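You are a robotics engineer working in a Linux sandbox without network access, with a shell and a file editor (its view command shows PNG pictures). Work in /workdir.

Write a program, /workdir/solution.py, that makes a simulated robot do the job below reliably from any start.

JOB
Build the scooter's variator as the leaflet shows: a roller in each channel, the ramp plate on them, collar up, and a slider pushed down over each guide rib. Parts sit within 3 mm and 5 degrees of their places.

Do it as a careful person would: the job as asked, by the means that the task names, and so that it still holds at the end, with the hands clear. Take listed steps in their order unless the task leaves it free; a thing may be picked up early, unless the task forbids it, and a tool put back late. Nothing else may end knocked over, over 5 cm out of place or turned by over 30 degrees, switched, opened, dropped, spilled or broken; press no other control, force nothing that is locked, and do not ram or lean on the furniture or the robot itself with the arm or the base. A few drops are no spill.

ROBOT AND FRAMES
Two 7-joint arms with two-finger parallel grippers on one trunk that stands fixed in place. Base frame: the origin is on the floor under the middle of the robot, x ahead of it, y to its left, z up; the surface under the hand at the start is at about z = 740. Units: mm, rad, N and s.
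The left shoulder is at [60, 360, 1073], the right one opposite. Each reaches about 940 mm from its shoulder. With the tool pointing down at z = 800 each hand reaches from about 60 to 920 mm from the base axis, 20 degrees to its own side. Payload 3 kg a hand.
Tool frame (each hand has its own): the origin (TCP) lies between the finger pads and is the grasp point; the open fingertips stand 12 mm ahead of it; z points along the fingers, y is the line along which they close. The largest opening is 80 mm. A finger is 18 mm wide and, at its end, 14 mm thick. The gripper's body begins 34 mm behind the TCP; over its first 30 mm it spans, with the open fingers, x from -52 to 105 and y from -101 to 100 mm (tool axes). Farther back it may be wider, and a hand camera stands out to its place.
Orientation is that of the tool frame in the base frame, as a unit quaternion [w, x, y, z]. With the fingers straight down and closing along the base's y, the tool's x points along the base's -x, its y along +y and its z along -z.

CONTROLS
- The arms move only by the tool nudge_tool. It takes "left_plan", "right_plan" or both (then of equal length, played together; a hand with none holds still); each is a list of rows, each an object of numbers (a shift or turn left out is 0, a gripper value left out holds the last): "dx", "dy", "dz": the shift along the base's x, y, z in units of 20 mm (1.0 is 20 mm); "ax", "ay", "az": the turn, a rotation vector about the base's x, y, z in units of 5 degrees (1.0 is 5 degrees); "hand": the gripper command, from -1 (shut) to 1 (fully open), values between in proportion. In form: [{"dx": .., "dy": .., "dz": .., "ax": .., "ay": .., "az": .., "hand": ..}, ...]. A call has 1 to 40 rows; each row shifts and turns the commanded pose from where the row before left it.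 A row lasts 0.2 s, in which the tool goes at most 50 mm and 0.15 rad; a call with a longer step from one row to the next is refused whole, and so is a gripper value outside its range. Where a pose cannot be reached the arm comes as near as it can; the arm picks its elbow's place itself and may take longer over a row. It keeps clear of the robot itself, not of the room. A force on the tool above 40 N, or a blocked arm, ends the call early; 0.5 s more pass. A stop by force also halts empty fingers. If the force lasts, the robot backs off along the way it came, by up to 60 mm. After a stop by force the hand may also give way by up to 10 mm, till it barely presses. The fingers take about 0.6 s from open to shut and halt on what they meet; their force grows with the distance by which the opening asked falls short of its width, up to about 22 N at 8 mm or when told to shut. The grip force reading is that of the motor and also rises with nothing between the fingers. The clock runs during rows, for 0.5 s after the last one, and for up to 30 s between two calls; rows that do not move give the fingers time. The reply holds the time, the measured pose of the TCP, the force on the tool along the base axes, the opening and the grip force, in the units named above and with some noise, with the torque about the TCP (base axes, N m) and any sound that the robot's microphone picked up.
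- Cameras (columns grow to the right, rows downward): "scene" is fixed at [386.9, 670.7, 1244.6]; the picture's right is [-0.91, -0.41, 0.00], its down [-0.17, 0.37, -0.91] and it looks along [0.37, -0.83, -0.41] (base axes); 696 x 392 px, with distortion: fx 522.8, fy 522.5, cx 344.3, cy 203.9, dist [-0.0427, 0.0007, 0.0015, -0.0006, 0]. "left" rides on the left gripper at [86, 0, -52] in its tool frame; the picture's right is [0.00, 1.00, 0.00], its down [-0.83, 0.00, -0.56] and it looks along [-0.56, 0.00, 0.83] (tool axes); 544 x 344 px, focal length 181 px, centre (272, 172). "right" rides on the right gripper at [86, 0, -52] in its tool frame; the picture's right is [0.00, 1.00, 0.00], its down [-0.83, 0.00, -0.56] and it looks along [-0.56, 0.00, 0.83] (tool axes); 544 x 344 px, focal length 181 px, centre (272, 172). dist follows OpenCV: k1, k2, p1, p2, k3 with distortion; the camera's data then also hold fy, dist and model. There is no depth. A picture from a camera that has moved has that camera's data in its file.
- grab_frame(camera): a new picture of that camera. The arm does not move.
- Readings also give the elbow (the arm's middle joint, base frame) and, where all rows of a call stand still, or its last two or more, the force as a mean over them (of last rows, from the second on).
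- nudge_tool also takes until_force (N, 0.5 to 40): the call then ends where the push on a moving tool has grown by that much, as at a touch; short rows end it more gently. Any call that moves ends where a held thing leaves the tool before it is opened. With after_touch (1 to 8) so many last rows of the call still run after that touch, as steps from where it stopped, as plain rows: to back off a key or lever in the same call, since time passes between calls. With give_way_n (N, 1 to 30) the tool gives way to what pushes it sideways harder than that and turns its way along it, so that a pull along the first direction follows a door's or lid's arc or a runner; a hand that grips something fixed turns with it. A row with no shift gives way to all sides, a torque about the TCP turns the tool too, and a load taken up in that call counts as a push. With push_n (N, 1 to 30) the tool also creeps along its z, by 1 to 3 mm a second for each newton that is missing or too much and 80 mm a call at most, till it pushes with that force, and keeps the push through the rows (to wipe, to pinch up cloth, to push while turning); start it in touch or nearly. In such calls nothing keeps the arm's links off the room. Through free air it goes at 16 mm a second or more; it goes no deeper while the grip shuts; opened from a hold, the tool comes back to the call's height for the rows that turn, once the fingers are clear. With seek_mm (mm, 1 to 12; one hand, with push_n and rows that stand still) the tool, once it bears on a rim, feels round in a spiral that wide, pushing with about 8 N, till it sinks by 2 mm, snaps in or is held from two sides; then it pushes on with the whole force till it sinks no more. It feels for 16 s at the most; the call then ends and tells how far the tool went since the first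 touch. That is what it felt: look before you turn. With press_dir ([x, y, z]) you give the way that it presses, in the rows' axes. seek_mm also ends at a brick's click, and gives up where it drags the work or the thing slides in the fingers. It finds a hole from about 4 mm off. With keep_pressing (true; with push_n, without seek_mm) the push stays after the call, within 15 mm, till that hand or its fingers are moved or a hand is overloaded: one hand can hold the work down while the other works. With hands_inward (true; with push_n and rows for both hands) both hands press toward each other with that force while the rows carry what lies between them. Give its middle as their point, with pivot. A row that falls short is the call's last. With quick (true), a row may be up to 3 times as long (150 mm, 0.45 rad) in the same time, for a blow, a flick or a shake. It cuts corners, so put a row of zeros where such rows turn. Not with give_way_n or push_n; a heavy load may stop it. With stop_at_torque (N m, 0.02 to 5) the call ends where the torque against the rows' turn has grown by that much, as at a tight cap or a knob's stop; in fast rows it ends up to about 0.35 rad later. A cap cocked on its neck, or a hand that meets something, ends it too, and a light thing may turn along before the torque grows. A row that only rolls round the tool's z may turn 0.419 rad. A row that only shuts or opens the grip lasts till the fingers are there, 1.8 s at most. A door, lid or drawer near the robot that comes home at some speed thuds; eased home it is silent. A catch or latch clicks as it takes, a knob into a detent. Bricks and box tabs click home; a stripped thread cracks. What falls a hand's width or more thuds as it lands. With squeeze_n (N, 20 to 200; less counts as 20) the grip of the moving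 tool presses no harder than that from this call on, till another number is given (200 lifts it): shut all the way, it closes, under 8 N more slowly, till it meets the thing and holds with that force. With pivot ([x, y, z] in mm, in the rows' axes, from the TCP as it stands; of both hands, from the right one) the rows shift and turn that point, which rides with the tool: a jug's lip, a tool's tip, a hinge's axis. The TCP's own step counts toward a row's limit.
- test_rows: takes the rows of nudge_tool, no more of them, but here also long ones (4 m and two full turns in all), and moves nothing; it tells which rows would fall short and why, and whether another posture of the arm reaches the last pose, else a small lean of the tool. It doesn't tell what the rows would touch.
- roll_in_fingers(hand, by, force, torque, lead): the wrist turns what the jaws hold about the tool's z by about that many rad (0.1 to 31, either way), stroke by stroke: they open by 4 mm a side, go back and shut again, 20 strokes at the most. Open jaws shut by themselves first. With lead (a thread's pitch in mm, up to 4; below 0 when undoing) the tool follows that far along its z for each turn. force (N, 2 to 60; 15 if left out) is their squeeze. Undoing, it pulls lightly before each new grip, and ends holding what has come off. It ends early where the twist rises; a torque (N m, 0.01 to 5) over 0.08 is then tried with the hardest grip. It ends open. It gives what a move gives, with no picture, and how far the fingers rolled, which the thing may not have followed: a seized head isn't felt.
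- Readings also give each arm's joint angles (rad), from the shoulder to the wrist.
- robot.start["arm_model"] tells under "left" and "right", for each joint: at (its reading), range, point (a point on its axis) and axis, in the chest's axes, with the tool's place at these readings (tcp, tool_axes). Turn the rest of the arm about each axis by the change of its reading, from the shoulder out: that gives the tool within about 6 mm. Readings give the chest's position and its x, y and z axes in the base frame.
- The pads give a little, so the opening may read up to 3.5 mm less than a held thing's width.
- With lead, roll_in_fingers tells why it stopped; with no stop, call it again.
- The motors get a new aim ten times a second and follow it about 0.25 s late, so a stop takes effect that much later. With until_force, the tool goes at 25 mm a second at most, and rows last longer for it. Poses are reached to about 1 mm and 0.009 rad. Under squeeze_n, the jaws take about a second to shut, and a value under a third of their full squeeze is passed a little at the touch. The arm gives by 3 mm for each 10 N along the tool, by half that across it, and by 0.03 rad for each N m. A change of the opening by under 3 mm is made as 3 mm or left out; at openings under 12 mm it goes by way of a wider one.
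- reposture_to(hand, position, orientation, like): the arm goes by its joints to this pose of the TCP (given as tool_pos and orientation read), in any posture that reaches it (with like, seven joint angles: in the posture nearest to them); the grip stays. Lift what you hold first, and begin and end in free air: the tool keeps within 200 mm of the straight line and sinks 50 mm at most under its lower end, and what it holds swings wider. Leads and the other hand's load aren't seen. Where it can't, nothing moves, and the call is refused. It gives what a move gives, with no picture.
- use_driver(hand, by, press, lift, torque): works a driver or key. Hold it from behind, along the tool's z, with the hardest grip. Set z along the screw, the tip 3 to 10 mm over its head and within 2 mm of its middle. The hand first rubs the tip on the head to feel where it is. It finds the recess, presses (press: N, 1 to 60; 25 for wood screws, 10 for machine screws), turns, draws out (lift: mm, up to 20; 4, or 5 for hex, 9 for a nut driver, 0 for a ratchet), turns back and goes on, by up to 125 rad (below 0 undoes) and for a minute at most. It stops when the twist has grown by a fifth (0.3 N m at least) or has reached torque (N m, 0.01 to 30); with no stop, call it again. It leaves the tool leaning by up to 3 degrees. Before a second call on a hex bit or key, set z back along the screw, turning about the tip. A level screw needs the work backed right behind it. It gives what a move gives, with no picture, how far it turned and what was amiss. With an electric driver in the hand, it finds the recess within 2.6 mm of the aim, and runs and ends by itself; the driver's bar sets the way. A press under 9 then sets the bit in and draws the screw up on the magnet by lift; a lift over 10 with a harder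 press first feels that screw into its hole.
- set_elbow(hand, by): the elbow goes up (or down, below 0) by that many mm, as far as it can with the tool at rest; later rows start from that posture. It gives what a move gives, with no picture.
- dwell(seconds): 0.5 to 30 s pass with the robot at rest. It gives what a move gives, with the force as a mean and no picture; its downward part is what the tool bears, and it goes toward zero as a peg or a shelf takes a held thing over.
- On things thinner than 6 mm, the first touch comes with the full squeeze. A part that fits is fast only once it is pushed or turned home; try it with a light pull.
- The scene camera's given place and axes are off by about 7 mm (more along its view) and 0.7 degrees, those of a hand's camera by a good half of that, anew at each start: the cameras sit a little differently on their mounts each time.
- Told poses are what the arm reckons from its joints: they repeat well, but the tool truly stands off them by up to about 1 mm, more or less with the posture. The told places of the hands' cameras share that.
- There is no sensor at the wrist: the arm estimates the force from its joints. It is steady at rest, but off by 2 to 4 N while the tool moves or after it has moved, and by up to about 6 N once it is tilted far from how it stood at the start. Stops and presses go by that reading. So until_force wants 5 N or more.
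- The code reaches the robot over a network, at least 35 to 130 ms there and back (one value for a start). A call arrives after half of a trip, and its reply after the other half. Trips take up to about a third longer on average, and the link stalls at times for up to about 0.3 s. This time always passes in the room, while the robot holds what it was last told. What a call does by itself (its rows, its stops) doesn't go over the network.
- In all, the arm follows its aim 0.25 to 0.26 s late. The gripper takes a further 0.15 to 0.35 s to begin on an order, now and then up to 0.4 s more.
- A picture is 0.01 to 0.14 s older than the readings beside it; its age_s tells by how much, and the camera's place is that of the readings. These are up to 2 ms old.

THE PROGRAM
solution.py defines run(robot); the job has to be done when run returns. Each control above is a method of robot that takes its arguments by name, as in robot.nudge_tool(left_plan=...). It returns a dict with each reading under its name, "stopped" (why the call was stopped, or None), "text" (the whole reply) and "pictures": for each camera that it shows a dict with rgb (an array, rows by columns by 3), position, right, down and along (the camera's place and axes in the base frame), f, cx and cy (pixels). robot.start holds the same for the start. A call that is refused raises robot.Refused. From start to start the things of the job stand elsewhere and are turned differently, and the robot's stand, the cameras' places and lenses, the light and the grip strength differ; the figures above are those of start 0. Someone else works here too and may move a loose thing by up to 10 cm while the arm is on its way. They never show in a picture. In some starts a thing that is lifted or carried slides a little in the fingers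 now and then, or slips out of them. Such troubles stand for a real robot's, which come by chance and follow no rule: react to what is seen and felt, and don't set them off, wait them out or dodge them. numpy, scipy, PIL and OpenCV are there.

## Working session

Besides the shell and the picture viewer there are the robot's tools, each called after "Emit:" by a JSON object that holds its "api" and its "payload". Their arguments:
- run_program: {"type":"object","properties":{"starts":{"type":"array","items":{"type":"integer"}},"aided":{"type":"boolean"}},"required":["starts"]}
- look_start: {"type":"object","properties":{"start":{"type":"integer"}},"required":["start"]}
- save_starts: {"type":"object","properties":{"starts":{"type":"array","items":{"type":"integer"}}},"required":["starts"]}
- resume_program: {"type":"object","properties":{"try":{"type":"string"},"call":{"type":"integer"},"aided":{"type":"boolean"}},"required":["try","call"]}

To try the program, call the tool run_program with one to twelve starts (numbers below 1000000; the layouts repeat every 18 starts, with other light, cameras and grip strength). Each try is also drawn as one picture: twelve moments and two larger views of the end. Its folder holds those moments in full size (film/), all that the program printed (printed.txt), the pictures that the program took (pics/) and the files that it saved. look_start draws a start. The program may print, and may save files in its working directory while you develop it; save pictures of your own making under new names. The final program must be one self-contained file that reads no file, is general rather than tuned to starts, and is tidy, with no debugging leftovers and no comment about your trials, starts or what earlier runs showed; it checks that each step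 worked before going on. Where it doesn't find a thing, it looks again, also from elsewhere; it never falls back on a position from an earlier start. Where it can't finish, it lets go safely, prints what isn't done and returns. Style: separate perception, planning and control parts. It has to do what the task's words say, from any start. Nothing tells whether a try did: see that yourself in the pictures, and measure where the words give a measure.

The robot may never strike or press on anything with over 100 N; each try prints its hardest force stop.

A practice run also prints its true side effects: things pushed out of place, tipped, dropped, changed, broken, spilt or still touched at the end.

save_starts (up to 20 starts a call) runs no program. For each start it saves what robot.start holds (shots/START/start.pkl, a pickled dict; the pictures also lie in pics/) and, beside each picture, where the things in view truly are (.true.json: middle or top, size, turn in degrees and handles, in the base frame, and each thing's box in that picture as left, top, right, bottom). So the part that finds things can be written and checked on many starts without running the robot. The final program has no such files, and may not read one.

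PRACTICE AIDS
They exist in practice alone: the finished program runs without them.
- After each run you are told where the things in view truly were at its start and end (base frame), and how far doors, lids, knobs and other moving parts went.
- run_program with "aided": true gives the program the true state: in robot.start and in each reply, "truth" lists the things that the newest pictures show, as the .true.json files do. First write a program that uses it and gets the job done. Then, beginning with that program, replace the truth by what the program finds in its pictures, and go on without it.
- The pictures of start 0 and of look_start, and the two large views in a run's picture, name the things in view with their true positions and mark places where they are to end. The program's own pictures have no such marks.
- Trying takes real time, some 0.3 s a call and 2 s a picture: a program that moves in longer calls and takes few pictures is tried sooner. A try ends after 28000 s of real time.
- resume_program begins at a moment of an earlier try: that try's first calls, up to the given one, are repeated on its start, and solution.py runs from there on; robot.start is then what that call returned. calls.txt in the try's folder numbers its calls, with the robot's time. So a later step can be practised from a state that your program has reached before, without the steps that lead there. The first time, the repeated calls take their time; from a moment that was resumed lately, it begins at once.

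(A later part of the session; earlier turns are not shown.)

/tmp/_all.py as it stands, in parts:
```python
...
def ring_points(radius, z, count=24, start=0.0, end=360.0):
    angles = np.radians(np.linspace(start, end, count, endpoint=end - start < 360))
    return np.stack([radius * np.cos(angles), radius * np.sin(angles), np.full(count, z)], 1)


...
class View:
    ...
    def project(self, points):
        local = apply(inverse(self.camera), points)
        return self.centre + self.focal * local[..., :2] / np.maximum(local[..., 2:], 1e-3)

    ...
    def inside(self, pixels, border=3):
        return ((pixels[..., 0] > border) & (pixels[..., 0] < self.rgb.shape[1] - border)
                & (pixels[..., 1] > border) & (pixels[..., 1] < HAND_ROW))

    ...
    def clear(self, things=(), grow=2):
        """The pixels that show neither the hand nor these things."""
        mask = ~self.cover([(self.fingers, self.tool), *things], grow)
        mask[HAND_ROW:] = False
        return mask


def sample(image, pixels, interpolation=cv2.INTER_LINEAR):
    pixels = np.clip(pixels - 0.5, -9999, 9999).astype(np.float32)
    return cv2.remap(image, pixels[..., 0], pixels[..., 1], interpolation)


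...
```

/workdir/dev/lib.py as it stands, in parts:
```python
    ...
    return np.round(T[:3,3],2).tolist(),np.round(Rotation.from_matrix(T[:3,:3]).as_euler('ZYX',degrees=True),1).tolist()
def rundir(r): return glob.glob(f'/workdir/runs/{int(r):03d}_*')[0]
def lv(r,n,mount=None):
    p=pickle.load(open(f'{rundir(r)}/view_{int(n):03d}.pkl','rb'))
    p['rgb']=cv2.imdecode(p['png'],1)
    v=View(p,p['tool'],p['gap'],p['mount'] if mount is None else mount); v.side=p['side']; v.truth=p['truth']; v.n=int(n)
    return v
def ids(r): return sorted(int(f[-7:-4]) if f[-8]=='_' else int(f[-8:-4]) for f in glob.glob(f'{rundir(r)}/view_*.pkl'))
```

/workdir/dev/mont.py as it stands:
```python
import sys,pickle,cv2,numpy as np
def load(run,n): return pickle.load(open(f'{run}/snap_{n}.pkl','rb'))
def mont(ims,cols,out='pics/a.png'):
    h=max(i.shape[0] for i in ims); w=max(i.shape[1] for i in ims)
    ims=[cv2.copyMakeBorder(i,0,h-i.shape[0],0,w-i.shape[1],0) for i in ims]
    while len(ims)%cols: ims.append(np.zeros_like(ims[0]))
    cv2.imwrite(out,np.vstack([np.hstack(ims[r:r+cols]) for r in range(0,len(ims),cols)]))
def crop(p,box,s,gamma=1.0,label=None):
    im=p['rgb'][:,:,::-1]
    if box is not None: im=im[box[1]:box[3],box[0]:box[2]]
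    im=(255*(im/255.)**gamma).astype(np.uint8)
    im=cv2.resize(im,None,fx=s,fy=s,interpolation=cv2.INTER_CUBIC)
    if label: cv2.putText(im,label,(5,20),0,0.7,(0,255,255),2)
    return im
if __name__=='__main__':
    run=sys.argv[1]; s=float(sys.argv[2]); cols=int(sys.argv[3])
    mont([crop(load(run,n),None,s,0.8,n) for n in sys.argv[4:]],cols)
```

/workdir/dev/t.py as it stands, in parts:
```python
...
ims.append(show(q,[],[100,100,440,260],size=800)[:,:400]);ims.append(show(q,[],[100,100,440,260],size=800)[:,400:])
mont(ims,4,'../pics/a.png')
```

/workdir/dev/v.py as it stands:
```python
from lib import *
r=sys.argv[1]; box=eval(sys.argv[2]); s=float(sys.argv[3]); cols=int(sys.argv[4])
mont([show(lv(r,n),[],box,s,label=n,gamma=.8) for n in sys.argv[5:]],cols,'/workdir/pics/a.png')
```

```bash
cd /workdir; python3 - <<'EOF'
s=open('dev/lib.py').read()
s=s.replace("def rundir(r): return glob.glob(f'/workdir/runs/{int(r):03d}_*')[0]","""def rundir(r):
    a=str(r).split('_')
    return glob.glob(f'/workdir/runs/{int(a[0]):03d}_start'+(a[1] if len(a)>1 else '*'))[0]""")
open('dev/lib.py','w').write(s)
EOF
cd dev; grep -v ' n[0-9]' ../runs/010_start8/trace.txt | cut -c1-200; python3 v.py 10_8 None 0.92 3 $(python3 -c "
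from lib import *
print(*ids('10_8'))")
```

```text
  #3 look left [669.6 170.1 987.2] roll -0 lean -15 F [ 0.1  0.8 -0.8] gap 80.0
  #7 look right [ 669.8 -169.8  986.9] roll 0 lean -15 F [ 0.1  2.1 -1.2] gap 80.0
  #10 look right [ 696.7 -339.3  871.3] roll -0 lean -20 F [ 1.1  0.8 -0.2] gap 80.0
  #13 look right [ 696.6 -149.7  870.8] roll 0 lean -20 F [-1.5  0.   0.7] gap 80.0
  #16 look right [ 773.9 -339.4  865.8] roll -180 lean -25 F [-0.4  0.1 -0.3] gap 80.0
  #19 look right [ 773.6 -149.6  865.3] roll -180 lean -25 F [ 0.9 -1.7 -1.6] gap 80.0
  #23 look left [696.9  40.5 870.9] roll 0 lean -20 F [ 1.  -1.1  0.1] gap 80.0
  #26 look left [774.1  40.6 866.1] roll -180 lean -25 F [ 1.1 -0.2  0.9] gap 80.0
mount left ([-4.3, 0.8, -1.9], [0.1, -0.1, -0.3]) 0.8512931026133507
mount right ([-0.5, 1.6, -1.7], [0.1, -0.1, 0.2]) 0.8127001876154988
slider {'name': 'guide slider', 'centre': [564.0, -408.0, 748.0], 'size': [12.0, 17.0, 17.0], 'yaw': 108.0, 'tilt': 90, 'foot_top_z': [740.0, 757.0]}
  #30 look right [ 538.6 -465.   771.5] roll -80 lean -0 F [-1.2 -0.3  2.1] gap 80.0
  #33 look right [ 607.  -452.5  771.2] roll -80 lean -0 F [-0.4  0.2 -1.4] gap 80.0
slider {'name': 'guide slider', 'centre': [710.0, -410.0, 762.0], 'size': [12.0, 17.0, 17.0], 'yaw': -64.0, 'tilt': 0, 'foot_top_z': [754.0, 771.0]}
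  #36 look right [ 771.3 -423.6  785.3] roll 20 lean 0 F [ 0.2 -0.5  0.2] gap 80.0
  #39 look right [ 747.3 -357.9  784.9] roll 20 lean 0 F [-0.8  1.6  1. ] gap 80.0
slider {'name': 'guide slider', 'centre': [670.0, -24.0, 762.0], 'size': [12.0, 17.0, 17.0], 'yaw': 154.0, 'tilt': 0, 'foot_top_z': [754.0, 771.0]}
  #42 look right [713.3  23.7 785.4] roll 80 lean 0 F [ 1.  -0.1 -0.3] gap 80.0
  #45 look right [644.2  35.3 785.6] roll 80 lean 0 F [-0.4  0.3  0.4] gap 80.0
```

View /workdir/pics/a.png

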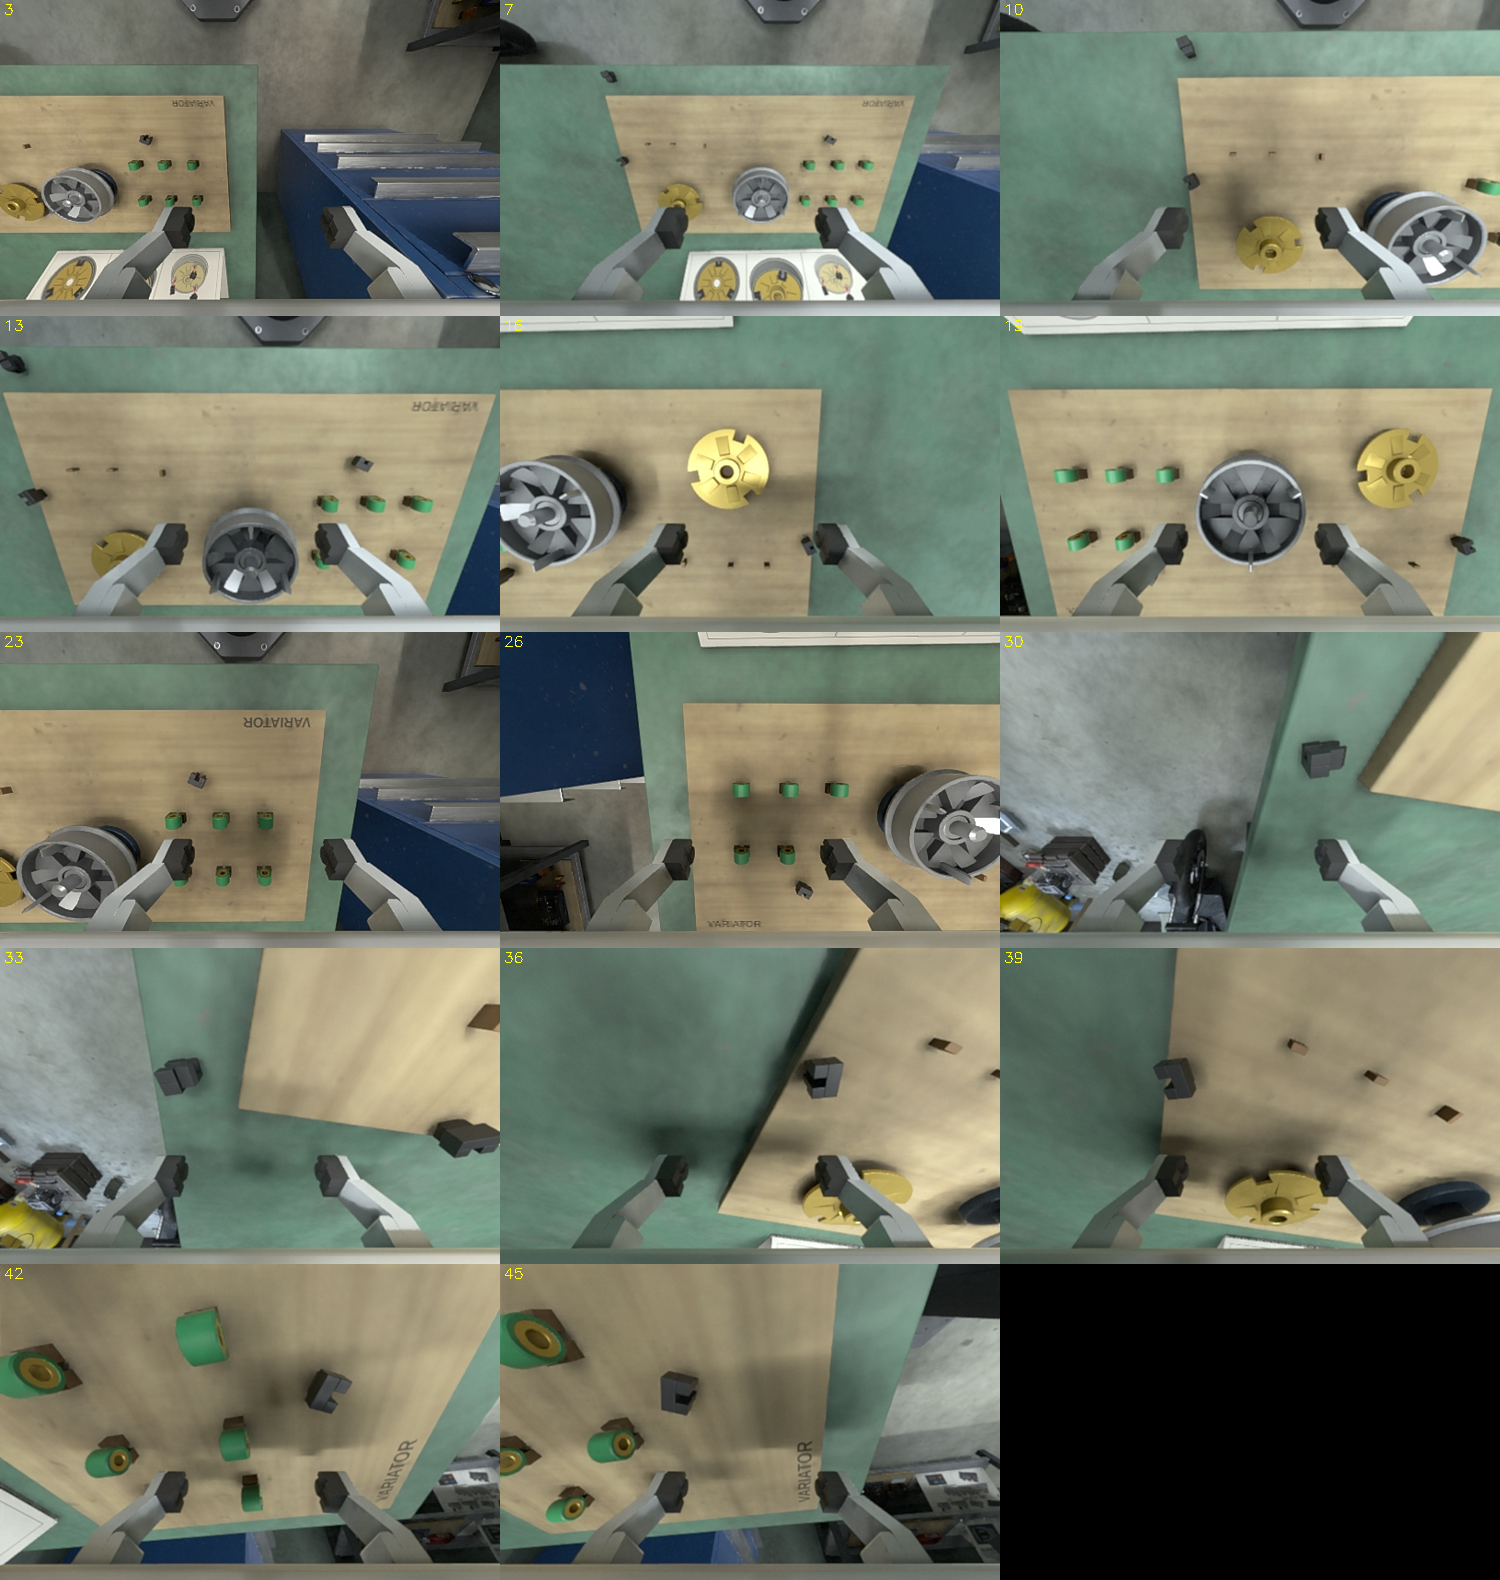

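Emit:
{"api": "run_program", "payload": {"starts": [0,1,2,3,4,6,7,9], "aided": true}}

```text
start 0: the program ran to its end; ended at 83 s after 47 calls; force stops 0; side effects: none; picture: runs/011_start0/film.png
truly, at the start (base frame, mm): roller weight middle [799.0, 155.0, 768.0], turned -90.0 degrees; roller weight middle [799.0, 100.0, 768.0], turned -90.0 degrees; roller weight middle [799.0, 45.0, 768.0], turned -90.0 degrees; roller weight middle [719.0, 155.0, 768.0], turned -90.0 degrees; roller weight middle [719.0, 100.0, 768.0], turned -90.0 degrees; roller weight middle [719.0, 45.0, 768.0], turned -90.0 degrees; ramp plate middle [804.0, -215.0, 771.0], turned -50.0 degrees; guide slider middle [762.0, 84.0, 762.0], turned 179.0 degrees; guide slider middle [860.0, -117.0, 762.0], turned 4.0 degrees; guide slider middle [620.0, -4.0, 762.0], turned -111.0 degrees; variator pulley middle [769.0, -50.0, 799.0], turned -90.0 degrees; variator board middle [744.0, -50.0, 780.0], turned -90.0 degrees
truly, at the end (base frame, mm): roller weight middle [799.0, 155.0, 768.0], turned -90.0 degrees; roller weight middle [799.0, 100.0, 768.0], turned -90.0 degrees; roller weight middle [799.0, 45.0, 768.0], turned -90.0 degrees; roller weight middle [719.0, 155.0, 768.0], turned -90.0 degrees; roller weight middle [719.0, 100.0, 768.0], turned -90.0 degrees; roller weight middle [719.0, 45.0, 768.0], turned -90.0 degrees; ramp plate middle [804.0, -215.0, 771.0], turned -50.0 degrees; guide slider middle [762.0, 84.0, 762.0], turned 179.0 degrees; guide slider middle [860.0, -117.0, 762.0], turned 4.0 degrees; guide slider middle [620.0, -4.0, 762.0], turned -111.0 degrees; variator board middle [744.0, -50.0, 780.0], turned -90.0 degrees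; variator pulley middle [769.0, -50.0, 799.0], turned -90.0 degrees; variator leaflet middle [1055.0, -129.0, 873.0], turned -85.0 degrees

start 1: the program ran to its end; ended at 73 s after 46 calls; force stops 0; side effects: none; picture: runs/011_start1/film.png
truly, at the start (base frame, mm): roller weight middle [799.0, 205.0, 768.0], turned -90.0 degrees; roller weight middle [799.0, 150.0, 768.0], turned -90.0 degrees; roller weight middle [799.0, 95.0, 768.0], turned -90.0 degrees; roller weight middle [719.0, 205.0, 768.0], turned -90.0 degrees; roller weight middle [719.0, 150.0, 768.0], turned -90.0 degrees; roller weight middle [719.0, 95.0, 768.0], turned -90.0 degrees; ramp plate middle [804.0, -165.0, 771.0], turned -50.0 degrees; guide slider middle [887.0, 160.0, 762.0], turned -137.0 degrees; guide slider middle [635.0, -151.0, 762.0], turned -41.0 degrees; guide slider middle [693.0, -251.0, 762.0], turned -14.0 degrees; variator pulley middle [769.0, 0.0, 799.0], turned -90.0 degrees; variator board middle [744.0, 0.0, 780.0], turned -90.0 degrees
truly, at the end (base frame, mm): roller weight middle [799.0, 205.0, 768.0], turned -90.0 degrees; roller weight middle [799.0, 150.0, 768.0], turned -90.0 degrees; roller weight middle [799.0, 95.0, 768.0], turned -90.0 degrees; roller weight middle [719.0, 205.0, 768.0], turned -90.0 degrees; roller weight middle [719.0, 150.0, 768.0], turned -90.0 degrees; roller weight middle [719.0, 95.0, 768.0], turned -90.0 degrees; ramp plate middle [804.0, -165.0, 771.0], turned -50.0 degrees; guide slider middle [887.0, 160.0, 762.0], turned -137.0 degrees; guide slider middle [648.0, -213.0, 762.0], turned -2.0 degrees; guide slider middle [693.0, -251.0, 762.0], turned -14.0 degrees; variator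 board middle [744.0, 0.0, 780.0], turned -90.0 degrees; variator pulley middle [769.0, 0.0, 799.0], turned -90.0 degrees; variator leaflet middle [1067.0, -8.0, 873.0], turned -96.0 degrees

start 2: the program ran to its end; ended at 87 s after 48 calls; force stops 0; side effects: none; picture: runs/011_start2/film.png
truly, at the start (base frame, mm): roller weight middle [799.0, 155.0, 768.0], turned -90.0 degrees; roller weight middle [799.0, 100.0, 768.0], turned -90.0 degrees; roller weight middle [799.0, 45.0, 768.0], turned -90.0 degrees; roller weight middle [719.0, 155.0, 768.0], turned -90.0 degrees; roller weight middle [719.0, 100.0, 768.0], turned -90.0 degrees; roller weight middle [719.0, 45.0, 768.0], turned -90.0 degrees; ramp plate middle [804.0, -215.0, 771.0], turned -50.0 degrees; guide slider middle [799.0, -318.0, 762.0], turned -16.0 degrees; guide slider middle [760.0, 112.0, 762.0], turned -16.0 degrees; guide slider middle [659.0, -213.0, 762.0], turned -144.0 degrees; variator pulley middle [769.0, -50.0, 799.0], turned -90.0 degrees; variator board middle [744.0, -50.0, 780.0], turned -90.0 degrees
truly, at the end (base frame, mm): roller weight middle [799.0, 155.0, 768.0], turned -90.0 degrees; roller weight middle [799.0, 100.0, 768.0], turned -90.0 degrees; roller weight middle [799.0, 45.0, 768.0], turned -90.0 degrees; roller weight middle [719.0, 155.0, 768.0], turned -90.0 degrees; roller weight middle [719.0, 100.0, 768.0], turned -90.0 degrees; roller weight middle [719.0, 45.0, 768.0], turned -90.0 degrees; ramp plate middle [804.0, -215.0, 771.0], turned -50.0 degrees; guide slider middle [799.0, -318.0, 762.0], turned -16.0 degrees; guide slider middle [751.0, 185.0, 762.0], turned -27.0 degrees; guide slider middle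 [659.0, -213.0, 762.0], turned -144.0 degrees; variator board middle [744.0, -50.0, 780.0], turned -90.0 degrees; variator pulley middle [769.0, -50.0, 799.0], turned -90.0 degrees; variator leaflet middle [1057.0, -50.0, 873.0], turned -79.0 degrees

start 3: the program ran to its end; ended at 78 s after 46 calls; force stops 0; side effects: none; picture: runs/011_start3/film.png
truly, at the start (base frame, mm): roller weight middle [799.0, 155.0, 768.0], turned -90.0 degrees; roller weight middle [799.0, 100.0, 768.0], turned -90.0 degrees; roller weight middle [799.0, 45.0, 768.0], turned -90.0 degrees; roller weight middle [719.0, 155.0, 768.0], turned -90.0 degrees; roller weight middle [719.0, 100.0, 768.0], turned -90.0 degrees; roller weight middle [719.0, 45.0, 768.0], turned -90.0 degrees; ramp plate middle [804.0, -215.0, 771.0], turned -50.0 degrees; guide slider middle [870.0, 110.0, 762.0], turned 136.0 degrees; guide slider middle [713.0, -123.0, 762.0], turned -83.0 degrees; guide slider middle [615.0, -167.0, 762.0], turned -24.0 degrees; variator pulley middle [769.0, -50.0, 799.0], turned -90.0 degrees
truly, at the end (base frame, mm): roller weight middle [799.0, 155.0, 768.0], turned -90.0 degrees; roller weight middle [799.0, 100.0, 768.0], turned -90.0 degrees; roller weight middle [799.0, 45.0, 768.0], turned -90.0 degrees; roller weight middle [719.0, 155.0, 768.0], turned -90.0 degrees; roller weight middle [719.0, 100.0, 768.0], turned -90.0 degrees; roller weight middle [719.0, 45.0, 768.0], turned -90.0 degrees; ramp plate middle [804.0, -215.0, 771.0], turned -50.0 degrees; guide slider middle [870.0, 110.0, 762.0], turned 136.0 degrees; guide slider middle [713.0, -123.0, 762.0], turned -83.0 degrees; guide slider middle [615.0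, -167.0, 762.0], turned -24.0 degrees; variator board middle [744.0, -50.0, 780.0], turned -90.0 degrees; variator pulley middle [769.0, -50.0, 799.0], turned -90.0 degrees; variator leaflet middle [1036.0, -109.0, 873.0], turned -83.0 degrees

start 4: the program ran to its end; ended at 77 s after 46 calls; force stops 0; side effects: none; picture: runs/011_start4/film.png
truly, at the start (base frame, mm): roller weight middle [799.0, 255.0, 768.0], turned -90.0 degrees; roller weight middle [799.0, 200.0, 768.0], turned -90.0 degrees; roller weight middle [799.0, 145.0, 768.0], turned -90.0 degrees; roller weight middle [719.0, 255.0, 768.0], turned -90.0 degrees; roller weight middle [719.0, 200.0, 768.0], turned -90.0 degrees; roller weight middle [719.0, 145.0, 768.0], turned -90.0 degrees; ramp plate middle [804.0, -115.0, 771.0], turned -50.0 degrees; guide slider middle [600.0, 133.0, 762.0], turned 133.0 degrees; guide slider middle [682.0, -176.0, 762.0], turned 41.0 degrees; guide slider middle [771.0, -21.0, 762.0], turned 22.0 degrees; variator pulley middle [769.0, 50.0, 799.0], turned -90.0 degrees
truly, at the end (base frame, mm): roller weight middle [799.0, 255.0, 768.0], turned -90.0 degrees; roller weight middle [799.0, 200.0, 768.0], turned -90.0 degrees; roller weight middle [799.0, 145.0, 768.0], turned -90.0 degrees; roller weight middle [719.0, 255.0, 768.0], turned -90.0 degrees; roller weight middle [719.0, 200.0, 768.0], turned -90.0 degrees; roller weight middle [719.0, 145.0, 768.0], turned -90.0 degrees; ramp plate middle [804.0, -115.0, 771.0], turned -50.0 degrees; guide slider middle [600.0, 133.0, 762.0], turned 133.0 degrees; guide slider middle [771.0, -21.0, 762.0], turned 22.0 degrees; variator pulley middle [769.0, 50.0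, 799.0], turned -90.0 degrees; variator board middle [744.0, 50.0, 780.0], turned -90.0 degrees; variator leaflet middle [1072.0, 46.0, 873.0], turned -97.0 degrees

start 6: the program ran to its end; ended at 78 s after 46 calls; force stops 0; side effects: none; picture: runs/011_start6/film.png
truly, at the start (base frame, mm): roller weight middle [799.0, 155.0, 768.0], turned -90.0 degrees; roller weight middle [799.0, 100.0, 768.0], turned -90.0 degrees; roller weight middle [799.0, 45.0, 768.0], turned -90.0 degrees; roller weight middle [719.0, 155.0, 768.0], turned -90.0 degrees; roller weight middle [719.0, 100.0, 768.0], turned -90.0 degrees; roller weight middle [719.0, 45.0, 768.0], turned -90.0 degrees; ramp plate middle [804.0, -215.0, 771.0], turned -50.0 degrees; guide slider middle [691.0, -53.0, 762.0], turned 130.0 degrees; guide slider middle [621.0, 117.0, 762.0], turned -10.0 degrees; guide slider middle [619.0, -312.0, 762.0], turned -130.0 degrees; variator pulley middle [769.0, -50.0, 799.0], turned -90.0 degrees
truly, at the end (base frame, mm): roller weight middle [799.0, 155.0, 768.0], turned -90.0 degrees; roller weight middle [799.0, 100.0, 768.0], turned -90.0 degrees; roller weight middle [799.0, 45.0, 768.0], turned -90.0 degrees; roller weight middle [719.0, 155.0, 768.0], turned -90.0 degrees; roller weight middle [719.0, 100.0, 768.0], turned -90.0 degrees; roller weight middle [719.0, 45.0, 768.0], turned -90.0 degrees; ramp plate middle [804.0, -215.0, 771.0], turned -50.0 degrees; guide slider middle [691.0, -53.0, 762.0], turned 130.0 degrees; guide slider middle [621.0, 117.0, 762.0], turned -10.0 degrees; guide slider middle [619.0, -312.0, 762.0], turned -130.0 degrees; variator board middle [744.0, -50.0, 780.0], turned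 -90.0 degrees; variator pulley middle [769.0, -50.0, 799.0], turned -90.0 degrees

start 7: the program ran to its end; ended at 85 s after 47 calls; force stops 0; side effects: none; picture: runs/011_start7/film.png
truly, at the start (base frame, mm): roller weight middle [799.0, 155.0, 768.0], turned -90.0 degrees; roller weight middle [799.0, 100.0, 768.0], turned -90.0 degrees; roller weight middle [799.0, 45.0, 768.0], turned -90.0 degrees; roller weight middle [719.0, 155.0, 768.0], turned -90.0 degrees; roller weight middle [719.0, 100.0, 768.0], turned -90.0 degrees; roller weight middle [719.0, 45.0, 768.0], turned -90.0 degrees; ramp plate middle [804.0, -215.0, 771.0], turned -50.0 degrees; guide slider middle [630.0, -305.0, 762.0], turned -102.0 degrees; guide slider middle [890.0, -214.0, 762.0], turned -31.0 degrees; guide slider middle [575.0, -68.0, 746.0], turned -12.0 degrees; variator pulley middle [769.0, -50.0, 799.0], turned -90.0 degrees; variator board middle [744.0, -50.0, 780.0], turned -90.0 degrees
truly, at the end (base frame, mm): roller weight middle [799.0, 155.0, 768.0], turned -90.0 degrees; roller weight middle [799.0, 100.0, 768.0], turned -90.0 degrees; roller weight middle [799.0, 45.0, 768.0], turned -90.0 degrees; roller weight middle [719.0, 155.0, 768.0], turned -90.0 degrees; roller weight middle [719.0, 100.0, 768.0], turned -90.0 degrees; roller weight middle [719.0, 45.0, 768.0], turned -90.0 degrees; ramp plate middle [804.0, -215.0, 771.0], turned -50.0 degrees; guide slider middle [630.0, -305.0, 762.0], turned -102.0 degrees; guide slider middle [890.0, -214.0, 762.0], turned -31.0 degrees; guide slider middle [575.0, -68.0, 746.0], turned -12.0 degrees; variator board middle [744.0, -50.0, 780.0], turned -90.0 degrees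; variator pulley middle [769.0, -50.0, 799.0], turned -90.0 degrees; variator leaflet middle [1056.0, -105.0, 873.0], turned -85.0 degrees

start 9: the program ran to its end; ended at 83 s after 46 calls; force stops 0; side effects: none; picture: runs/011_start9/film.png
truly, at the start (base frame, mm): roller weight middle [799.0, 205.0, 768.0], turned -90.0 degrees; roller weight middle [799.0, 150.0, 768.0], turned -90.0 degrees; roller weight middle [799.0, 95.0, 768.0], turned -90.0 degrees; roller weight middle [719.0, 205.0, 768.0], turned -90.0 degrees; roller weight middle [719.0, 150.0, 768.0], turned -90.0 degrees; roller weight middle [719.0, 95.0, 768.0], turned -90.0 degrees; ramp plate middle [804.0, -165.0, 771.0], turned -50.0 degrees; guide slider middle [676.0, 25.0, 762.0], turned -31.0 degrees; guide slider middle [617.0, -256.0, 762.0], turned -175.0 degrees; guide slider middle [699.0, -161.0, 762.0], turned 7.0 degrees; variator pulley middle [769.0, 0.0, 799.0], turned -90.0 degrees; variator board middle [744.0, 0.0, 780.0], turned -90.0 degrees
truly, at the end (base frame, mm): roller weight middle [799.0, 205.0, 768.0], turned -90.0 degrees; roller weight middle [799.0, 150.0, 768.0], turned -90.0 degrees; roller weight middle [799.0, 95.0, 768.0], turned -90.0 degrees; roller weight middle [719.0, 205.0, 768.0], turned -90.0 degrees; roller weight middle [719.0, 150.0, 768.0], turned -90.0 degrees; roller weight middle [719.0, 95.0, 768.0], turned -90.0 degrees; ramp plate middle [804.0, -165.0, 771.0], turned -50.0 degrees; guide slider middle [676.0, 25.0, 762.0], turned -31.0 degrees; guide slider middle [617.0, -256.0, 762.0], turned -175.0 degrees; guide slider middle [699.0, -161.0, 762.0], turned 7.0 degrees; variator pulley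 middle [769.0, 0.0, 799.0], turned -90.0 degrees; variator board middle [744.0, 0.0, 780.0], turned -90.0 degrees; variator leaflet middle [1049.0, -47.0, 873.0], turned -86.0 degrees
```

Emit:
{"api": "run_program", "payload": {"starts": [10,11,12,13,14,15,16,17], "aided": true}}

```text
start 10: the program ran to its end; ended at 75 s after 46 calls; force stops 0; side effects: none; picture: runs/012_start10/film.png
truly, at the start (base frame, mm): roller weight middle [799.0, 205.0, 768.0], turned -90.0 degrees; roller weight middle [799.0, 150.0, 768.0], turned -90.0 degrees; roller weight middle [799.0, 95.0, 768.0], turned -90.0 degrees; roller weight middle [719.0, 205.0, 768.0], turned -90.0 degrees; roller weight middle [719.0, 150.0, 768.0], turned -90.0 degrees; roller weight middle [719.0, 95.0, 768.0], turned -90.0 degrees; ramp plate middle [804.0, -165.0, 771.0], turned -50.0 degrees; guide slider middle [765.0, 72.0, 762.0], turned -124.0 degrees; guide slider middle [667.0, -119.0, 762.0], turned -172.0 degrees; guide slider middle [887.0, -46.0, 762.0], turned -33.0 degrees; variator pulley middle [769.0, 0.0, 799.0], turned -90.0 degrees; variator board middle [744.0, 0.0, 780.0], turned -90.0 degrees
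truly, at the end (base frame, mm): roller weight middle [799.0, 205.0, 768.0], turned -90.0 degrees; roller weight middle [799.0, 150.0, 768.0], turned -90.0 degrees; roller weight middle [799.0, 95.0, 768.0], turned -90.0 degrees; roller weight middle [719.0, 205.0, 768.0], turned -90.0 degrees; roller weight middle [719.0, 150.0, 768.0], turned -90.0 degrees; roller weight middle [719.0, 95.0, 768.0], turned -90.0 degrees; ramp plate middle [804.0, -165.0, 771.0], turned -50.0 degrees; guide slider middle [765.0, 72.0, 762.0], turned -124.0 degrees; guide slider middle [667.0, -119.0, 762.0], turned -172.0 degrees; guide slider middle [887.0, -46.0, 762.0], turned -33.0 degrees; variator pulley middle [769.0, 0.0, 799.0], turned -90.0 degrees; variator board middle [744.0, 0.0, 780.0], turned -90.0 degrees; variator leaflet middle [1035.0, -17.0, 873.0], turned -94.0 degrees

start 11: the program ran to its end; ended at 91 s after 48 calls; force stops 0; side effects: none; picture: runs/012_start11/film.png
truly, at the start (base frame, mm): roller weight middle [799.0, 155.0, 768.0], turned -90.0 degrees; roller weight middle [799.0, 100.0, 768.0], turned -90.0 degrees; roller weight middle [799.0, 45.0, 768.0], turned -90.0 degrees; roller weight middle [719.0, 155.0, 768.0], turned -90.0 degrees; roller weight middle [719.0, 100.0, 768.0], turned -90.0 degrees; roller weight middle [719.0, 45.0, 768.0], turned -90.0 degrees; ramp plate middle [804.0, -215.0, 771.0], turned -50.0 degrees; guide slider middle [628.0, -40.0, 762.0], turned 155.0 degrees; guide slider middle [860.0, -20.0, 762.0], turned -97.0 degrees; guide slider middle [639.0, -173.0, 762.0], turned -102.0 degrees; variator pulley middle [769.0, -50.0, 799.0], turned -90.0 degrees; variator board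 middle [744.0, -50.0, 780.0], turned -90.0 degrees
truly, at the end (base frame, mm): roller weight middle [799.0, 155.0, 768.0], turned -90.0 degrees; roller weight middle [799.0, 100.0, 768.0], turned -90.0 degrees; roller weight middle [799.0, 45.0, 768.0], turned -90.0 degrees; roller weight middle [719.0, 155.0, 768.0], turned -90.0 degrees; roller weight middle [719.0, 100.0, 768.0], turned -90.0 degrees; roller weight middle [719.0, 45.0, 768.0], turned -90.0 degrees; ramp plate middle [804.0, -215.0, 771.0], turned -50.0 degrees; guide slider middle [628.0, -40.0, 762.0], turned 155.0 degrees; guide slider middle [860.0, -20.0, 762.0], turned -97.0 degrees; guide slider middle [639.0, -173.0, 762.0], turned -102.0 degrees; variator board middle [744.0, -50.0, 780.0], turned -90.0 degrees; variator pulley middle [769.0, -50.0, 799.0], turned -90.0 degrees; variator leaflet middle [1048.0, -17.0, 873.0], turned -83.0 degrees

start 12: the program ran to its end; ended at 74 s after 46 calls; force stops 0; side effects: none; picture: runs/012_start12/film.png
truly, at the start (base frame, mm): roller weight middle [799.0, 155.0, 768.0], turned -90.0 degrees; roller weight middle [799.0, 100.0, 768.0], turned -90.0 degrees; roller weight middle [799.0, 45.0, 768.0], turned -90.0 degrees; roller weight middle [719.0, 155.0, 768.0], turned -90.0 degrees; roller weight middle [719.0, 100.0, 768.0], turned -90.0 degrees; roller weight middle [719.0, 45.0, 768.0], turned -90.0 degrees; ramp plate middle [804.0, -215.0, 771.0], turned -50.0 degrees; guide slider middle [868.0, 68.0, 762.0], turned 10.0 degrees; guide slider middle [721.0, -187.0, 762.0], turned -164.0 degrees; guide slider middle [821.0, -308.0, 762.0], turned -154.0 degrees; variator pulley middle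 [769.0, -50.0, 799.0], turned -90.0 degrees; variator board middle [744.0, -50.0, 780.0], turned -90.0 degrees
truly, at the end (base frame, mm): roller weight middle [799.0, 155.0, 768.0], turned -90.0 degrees; roller weight middle [799.0, 100.0, 768.0], turned -90.0 degrees; roller weight middle [799.0, 45.0, 768.0], turned -90.0 degrees; roller weight middle [719.0, 155.0, 768.0], turned -90.0 degrees; roller weight middle [719.0, 100.0, 768.0], turned -90.0 degrees; roller weight middle [719.0, 45.0, 768.0], turned -90.0 degrees; ramp plate middle [804.0, -215.0, 771.0], turned -50.0 degrees; guide slider middle [868.0, 68.0, 762.0], turned 10.0 degrees; guide slider middle [721.0, -187.0, 762.0], turned -164.0 degrees; guide slider middle [821.0, -308.0, 762.0], turned -154.0 degrees; variator pulley middle [769.0, -50.0, 799.0], turned -90.0 degrees; variator board middle [744.0, -50.0, 780.0], turned -90.0 degrees; variator leaflet middle [1061.0, -77.0, 873.0], turned -101.0 degrees

start 13: the program ran to its end; ended at 86 s after 48 calls; force stops 0; side effects: none; picture: runs/012_start13/film.png
truly, at the start (base frame, mm): roller weight middle [799.0, 105.0, 768.0], turned -90.0 degrees; roller weight middle [799.0, 50.0, 768.0], turned -90.0 degrees; roller weight middle [799.0, -5.0, 768.0], turned -90.0 degrees; roller weight middle [719.0, 105.0, 768.0], turned -90.0 degrees; roller weight middle [719.0, 50.0, 768.0], turned -90.0 degrees; roller weight middle [719.0, -5.0, 768.0], turned -90.0 degrees; ramp plate middle [804.0, -265.0, 771.0], turned -50.0 degrees; guide slider middle [622.0, 21.0, 762.0], turned -105.0 degrees; guide slider middle [631.0, -74.0, 762.0], turned 100.0 degrees; guide slider middle [909.0, -231.0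, 746.0], turned -135.0 degrees; variator pulley middle [769.0, -100.0, 799.0], turned -90.0 degrees; variator board middle [744.0, -100.0, 780.0], turned -90.0 degrees
truly, at the end (base frame, mm): roller weight middle [799.0, 105.0, 768.0], turned -90.0 degrees; roller weight middle [799.0, 50.0, 768.0], turned -90.0 degrees; roller weight middle [799.0, -5.0, 768.0], turned -90.0 degrees; roller weight middle [719.0, 105.0, 768.0], turned -90.0 degrees; roller weight middle [719.0, 50.0, 768.0], turned -90.0 degrees; roller weight middle [719.0, -5.0, 768.0], turned -90.0 degrees; ramp plate middle [804.0, -265.0, 771.0], turned -50.0 degrees; guide slider middle [622.0, 21.0, 762.0], turned -105.0 degrees; guide slider middle [631.0, -74.0, 762.0], turned 100.0 degrees; guide slider middle [909.0, -231.0, 746.0], turned -135.0 degrees; variator pulley middle [769.0, -100.0, 799.0], turned -90.0 degrees; variator leaflet middle [1047.0, -184.0, 873.0], turned -98.0 degrees; variator board middle [744.0, -100.0, 780.0], turned -90.0 degrees

start 14: the program ran to its end; ended at 75 s after 46 calls; force stops 0; side effects: none; picture: runs/012_start14/film.png
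truly, at the start (base frame, mm): roller weight middle [799.0, 205.0, 768.0], turned -90.0 degrees; roller weight middle [799.0, 150.0, 768.0], turned -90.0 degrees; roller weight middle [799.0, 95.0, 768.0], turned -90.0 degrees; roller weight middle [719.0, 205.0, 768.0], turned -90.0 degrees; roller weight middle [719.0, 150.0, 768.0], turned -90.0 degrees; roller weight middle [719.0, 95.0, 768.0], turned -90.0 degrees; ramp plate middle [804.0, -165.0, 771.0], turned -50.0 degrees; guide slider middle [644.0, -150.0, 762.0], turned 60.0 degrees; guide slider middle [640.0, -199.0, 762.0], turned 47.0 degrees; guide slider middle [645.0, -263.0, 762.0], turned -59.0 degrees; variator pulley middle [769.0, 0.0, 799.0], turned -90.0 degrees
truly, at the end (base frame, mm): roller weight middle [799.0, 205.0, 768.0], turned -90.0 degrees; roller weight middle [799.0, 150.0, 768.0], turned -90.0 degrees; roller weight middle [799.0, 95.0, 768.0], turned -90.0 degrees; roller weight middle [719.0, 205.0, 768.0], turned -90.0 degrees; roller weight middle [719.0, 150.0, 768.0], turned -90.0 degrees; roller weight middle [719.0, 95.0, 768.0], turned -90.0 degrees; ramp plate middle [804.0, -165.0, 771.0], turned -50.0 degrees; guide slider middle [644.0, -150.0, 762.0], turned 60.0 degrees; guide slider middle [640.0, -199.0, 762.0], turned 47.0 degrees; guide slider middle [645.0, -263.0, 762.0], turned -59.0 degrees; variator board middle [744.0, 0.0, 780.0], turned -90.0 degrees; variator pulley middle [769.0, 0.0, 799.0], turned -90.0 degrees; variator leaflet middle [1036.0, 47.0, 873.0], turned -89.0 degrees

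start 15: the program ran to its end; ended at 82 s after 46 calls; force stops 0; side effects: none; picture: runs/012_start15/film.png
truly, at the start (base frame, mm): roller weight middle [799.0, 55.0, 768.0], turned -90.0 degrees; roller weight middle [799.0, 0.0, 768.0], turned -90.0 degrees; roller weight middle [799.0, -55.0, 768.0], turned -90.0 degrees; roller weight middle [719.0, 55.0, 768.0], turned -90.0 degrees; roller weight middle [719.0, 0.0, 768.0], turned -90.0 degrees; roller weight middle [719.0, -55.0, 768.0], turned -90.0 degrees; ramp plate middle [804.0, -315.0, 771.0], turned -50.0 degrees; guide slider middle [686.0, -102.0, 762.0], turned -46.0 degrees; guide slider middle [662.0, -164.0, 762.0], turned 121.0 degrees; guide slider middle [632.0, -332.0, 762.0], turned -29.0 degrees; variator pulley middle [769.0, -150.0, 799.0], turned -90.0 degrees
truly, at the end (base frame, mm): roller weight middle [799.0, 55.0, 768.0], turned -90.0 degrees; roller weight middle [799.0, 0.0, 768.0], turned -90.0 degrees; roller weight middle [799.0, -55.0, 768.0], turned -90.0 degrees; roller weight middle [719.0, 55.0, 768.0], turned -90.0 degrees; roller weight middle [719.0, 0.0, 768.0], turned -90.0 degrees; roller weight middle [719.0, -55.0, 768.0], turned -90.0 degrees; ramp plate middle [804.0, -315.0, 771.0], turned -50.0 degrees; guide slider middle [686.0, -102.0, 762.0], turned -46.0 degrees; guide slider middle [662.0, -164.0, 762.0], turned 121.0 degrees; guide slider middle [632.0, -332.0, 762.0], turned -29.0 degrees; variator board middle [744.0, -150.0, 780.0], turned -90.0 degrees; variator pulley middle [769.0, -150.0, 799.0], turned -90.0 degrees; variator leaflet middle [1019.0, -127.0, 873.0], turned -92.0 degrees

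start 16: the program ran to its end; ended at 79 s after 46 calls; force stops 0; side effects: none; picture: runs/012_start16/film.png
truly, at the start (base frame, mm): roller weight middle [799.0, 255.0, 768.0], turned -90.0 degrees; roller weight middle [799.0, 200.0, 768.0], turned -90.0 degrees; roller weight middle [799.0, 145.0, 768.0], turned -90.0 degrees; roller weight middle [719.0, 255.0, 768.0], turned -90.0 degrees; roller weight middle [719.0, 200.0, 768.0], turned -90.0 degrees; roller weight middle [719.0, 145.0, 768.0], turned -90.0 degrees; ramp plate middle [804.0, -115.0, 771.0], turned -50.0 degrees; guide slider middle [869.0, 41.0, 762.0], turned -125.0 degrees; guide slider middle [825.0, -207.0, 762.0], turned 69.0 degrees; guide slider middle [599.0, -55.0, 762.0], turned -27.0 degrees; variator pulley middle [769.0, 50.0, 799.0], turned -90.0 degrees; variator board middle [744.0, 50.0, 780.0], turned -90.0 degrees
truly, at the end (base frame, mm): roller weight middle [799.0, 255.0, 768.0], turned -90.0 degrees; roller weight middle [799.0, 200.0, 768.0], turned -90.0 degrees; roller weight middle [799.0, 145.0, 768.0], turned -90.0 degrees; roller weight middle [719.0, 255.0, 768.0], turned -90.0 degrees; roller weight middle [719.0, 200.0, 768.0], turned -90.0 degrees; roller weight middle [719.0, 145.0, 768.0], turned -90.0 degrees; ramp plate middle [804.0, -115.0, 771.0], turned -50.0 degrees; guide slider middle [869.0, 41.0, 762.0], turned -125.0 degrees; guide slider middle [825.0, -207.0, 762.0], turned 69.0 degrees; guide slider middle [599.0, -55.0, 762.0], turned -27.0 degrees; variator board middle [744.0, 50.0, 780.0], turned -90.0 degrees; variator pulley middle [769.0, 50.0, 799.0], turned -90.0 degrees; variator leaflet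 middle [1059.0, 76.0, 873.0], turned -101.0 degrees

start 17: the program ran to its end; ended at 86 s after 48 calls; force stops 0; side effects: none; picture: runs/012_start17/film.png
truly, at the start (base frame, mm): roller weight middle [799.0, 155.0, 768.0], turned -90.0 degrees; roller weight middle [799.0, 100.0, 768.0], turned -90.0 degrees; roller weight middle [799.0, 45.0, 768.0], turned -90.0 degrees; roller weight middle [719.0, 155.0, 768.0], turned -90.0 degrees; roller weight middle [719.0, 100.0, 768.0], turned -90.0 degrees; roller weight middle [719.0, 45.0, 768.0], turned -90.0 degrees; ramp plate middle [804.0, -215.0, 771.0], turned -50.0 degrees; guide slider middle [601.0, -79.0, 762.0], turned 143.0 degrees; guide slider middle [639.0, -17.0, 762.0], turned 67.0 degrees; guide slider middle [586.0, 21.0, 748.0], turned 176.0 degrees
truly, at the end (base frame, mm): roller weight middle [799.0, 155.0, 768.0], turned -90.0 degrees; roller weight middle [799.0, 100.0, 768.0], turned -90.0 degrees; roller weight middle [799.0, 45.0, 768.0], turned -90.0 degrees; roller weight middle [719.0, 155.0, 768.0], turned -90.0 degrees; roller weight middle [719.0, 100.0, 768.0], turned -90.0 degrees; roller weight middle [719.0, 45.0, 768.0], turned -90.0 degrees; ramp plate middle [804.0, -215.0, 771.0], turned -50.0 degrees; guide slider middle [601.0, -79.0, 762.0], turned 143.0 degrees; guide slider middle [639.0, -17.0, 762.0], turned 67.0 degrees; guide slider middle [586.0, 21.0, 748.0], turned 176.0 degrees; variator board middle [744.0, -50.0, 780.0], turned -90.0 degrees; variator pulley middle [769.0, -50.0, 799.0], turned -90.0 degrees; variator leaflet middle [1030.0, -119.0, 873.0], turned -88.0 degrees
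```

```bash
cd /workdir/dev; cat >> lib.py <<'EOF'
def survey_dir(s): return f"{10 if s in (5,8) else 11 if s<10 else 12}_{s}"
def load_survey(s):
    r=survey_dir(s); truth,mounts=pickle.load(open(rundir(r)+'/state.pkl','rb'))
    V=[lv(r,n) for n in ids(r)]
    for v in V: v.mount=mounts[v.side]
    yp=max(t['centre'][1] for t in truth if 'roller' in t['name'])-205
    return V[:8],V[8:],truth,yp
EOF
cat > t3.py <<'EOF'
from lib import *
import matplotlib; matplotlib.use('Agg'); import matplotlib.pyplot as plt
fig,ax=plt.subplots(2,2,figsize=(15,13)); ax=ax.ravel()
for s in range(18):
    V,C,truth,yp=load_survey(s)
    S=[t['centre'] for t in truth if 'slider' in t['name']][:3]
    sets=dict(board=([(x,yp+y,754) for x in (620,650,870) for y in (-200,-80,0,80)],'tan'),bench=([(570,yp+y,740) for y in (-200,-100,0,100,200)]+[(700,yp-310,740),(700,yp+300,740)],'teal'),
      roller=([(x,yp+y,775) for x in (719,799) for y in (95,150,205)],'lime'),plate=(ring_points(28,767,8)+[804,yp-165,0],'gold'),pulley=(ring_points(30,797,12)+[769,yp,0],'grey'),slider=(S,'k'),leaf=([(1000,yp-40,790)],'pink'),floor=([(500,yp+y,740) for y in (-200,100,200)],'purple'))
    for v in V:
        m=v.clear()
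        def col(P):
            px=v.project(np.array(P,float)); px=px[v.inside(px)]; px=px[m[px[:,1].astype(int),px[:,0].astype(int)]]
            return np.log(sample(v.smooth,px[None])[0]+4) if len(px) else np.zeros((0,3))
        b=col(sets['board'][0])
        if not len(b): continue
        b=np.median(b,0)
        for k,(P,c) in sets.items():
            L=col(P)
            ax[0].scatter(L[:,0]-L[:,1],L[:,2]-L[:,1],s=4,c=c); 
            L2=L-b
            ax[1].scatter(L2[:,0]-L2[:,1],L2[:,2]-L2[:,1],s=4,c=c); ax[2].scatter(L2[:,0]-L2[:,1],L2.mean(1),s=4,c=c); ax[3].scatter(L2[:,2]-L2[:,1],L2.mean(1),s=4,c=c)
for a in ax: a.grid()
plt.tight_layout(); plt.savefig('../pics/a.png',dpi=80)
EOF
python3 t3.py
```

```text
Traceback (most recent call last):
  File "/workdir/dev/t3.py", line 2, in <module>
    import matplotlib; matplotlib.use('Agg'); import matplotlib.pyplot as plt
    ^^^^^^^^^^^^^^^^^
ModuleNotFoundError: No module named 'matplotlib'
```

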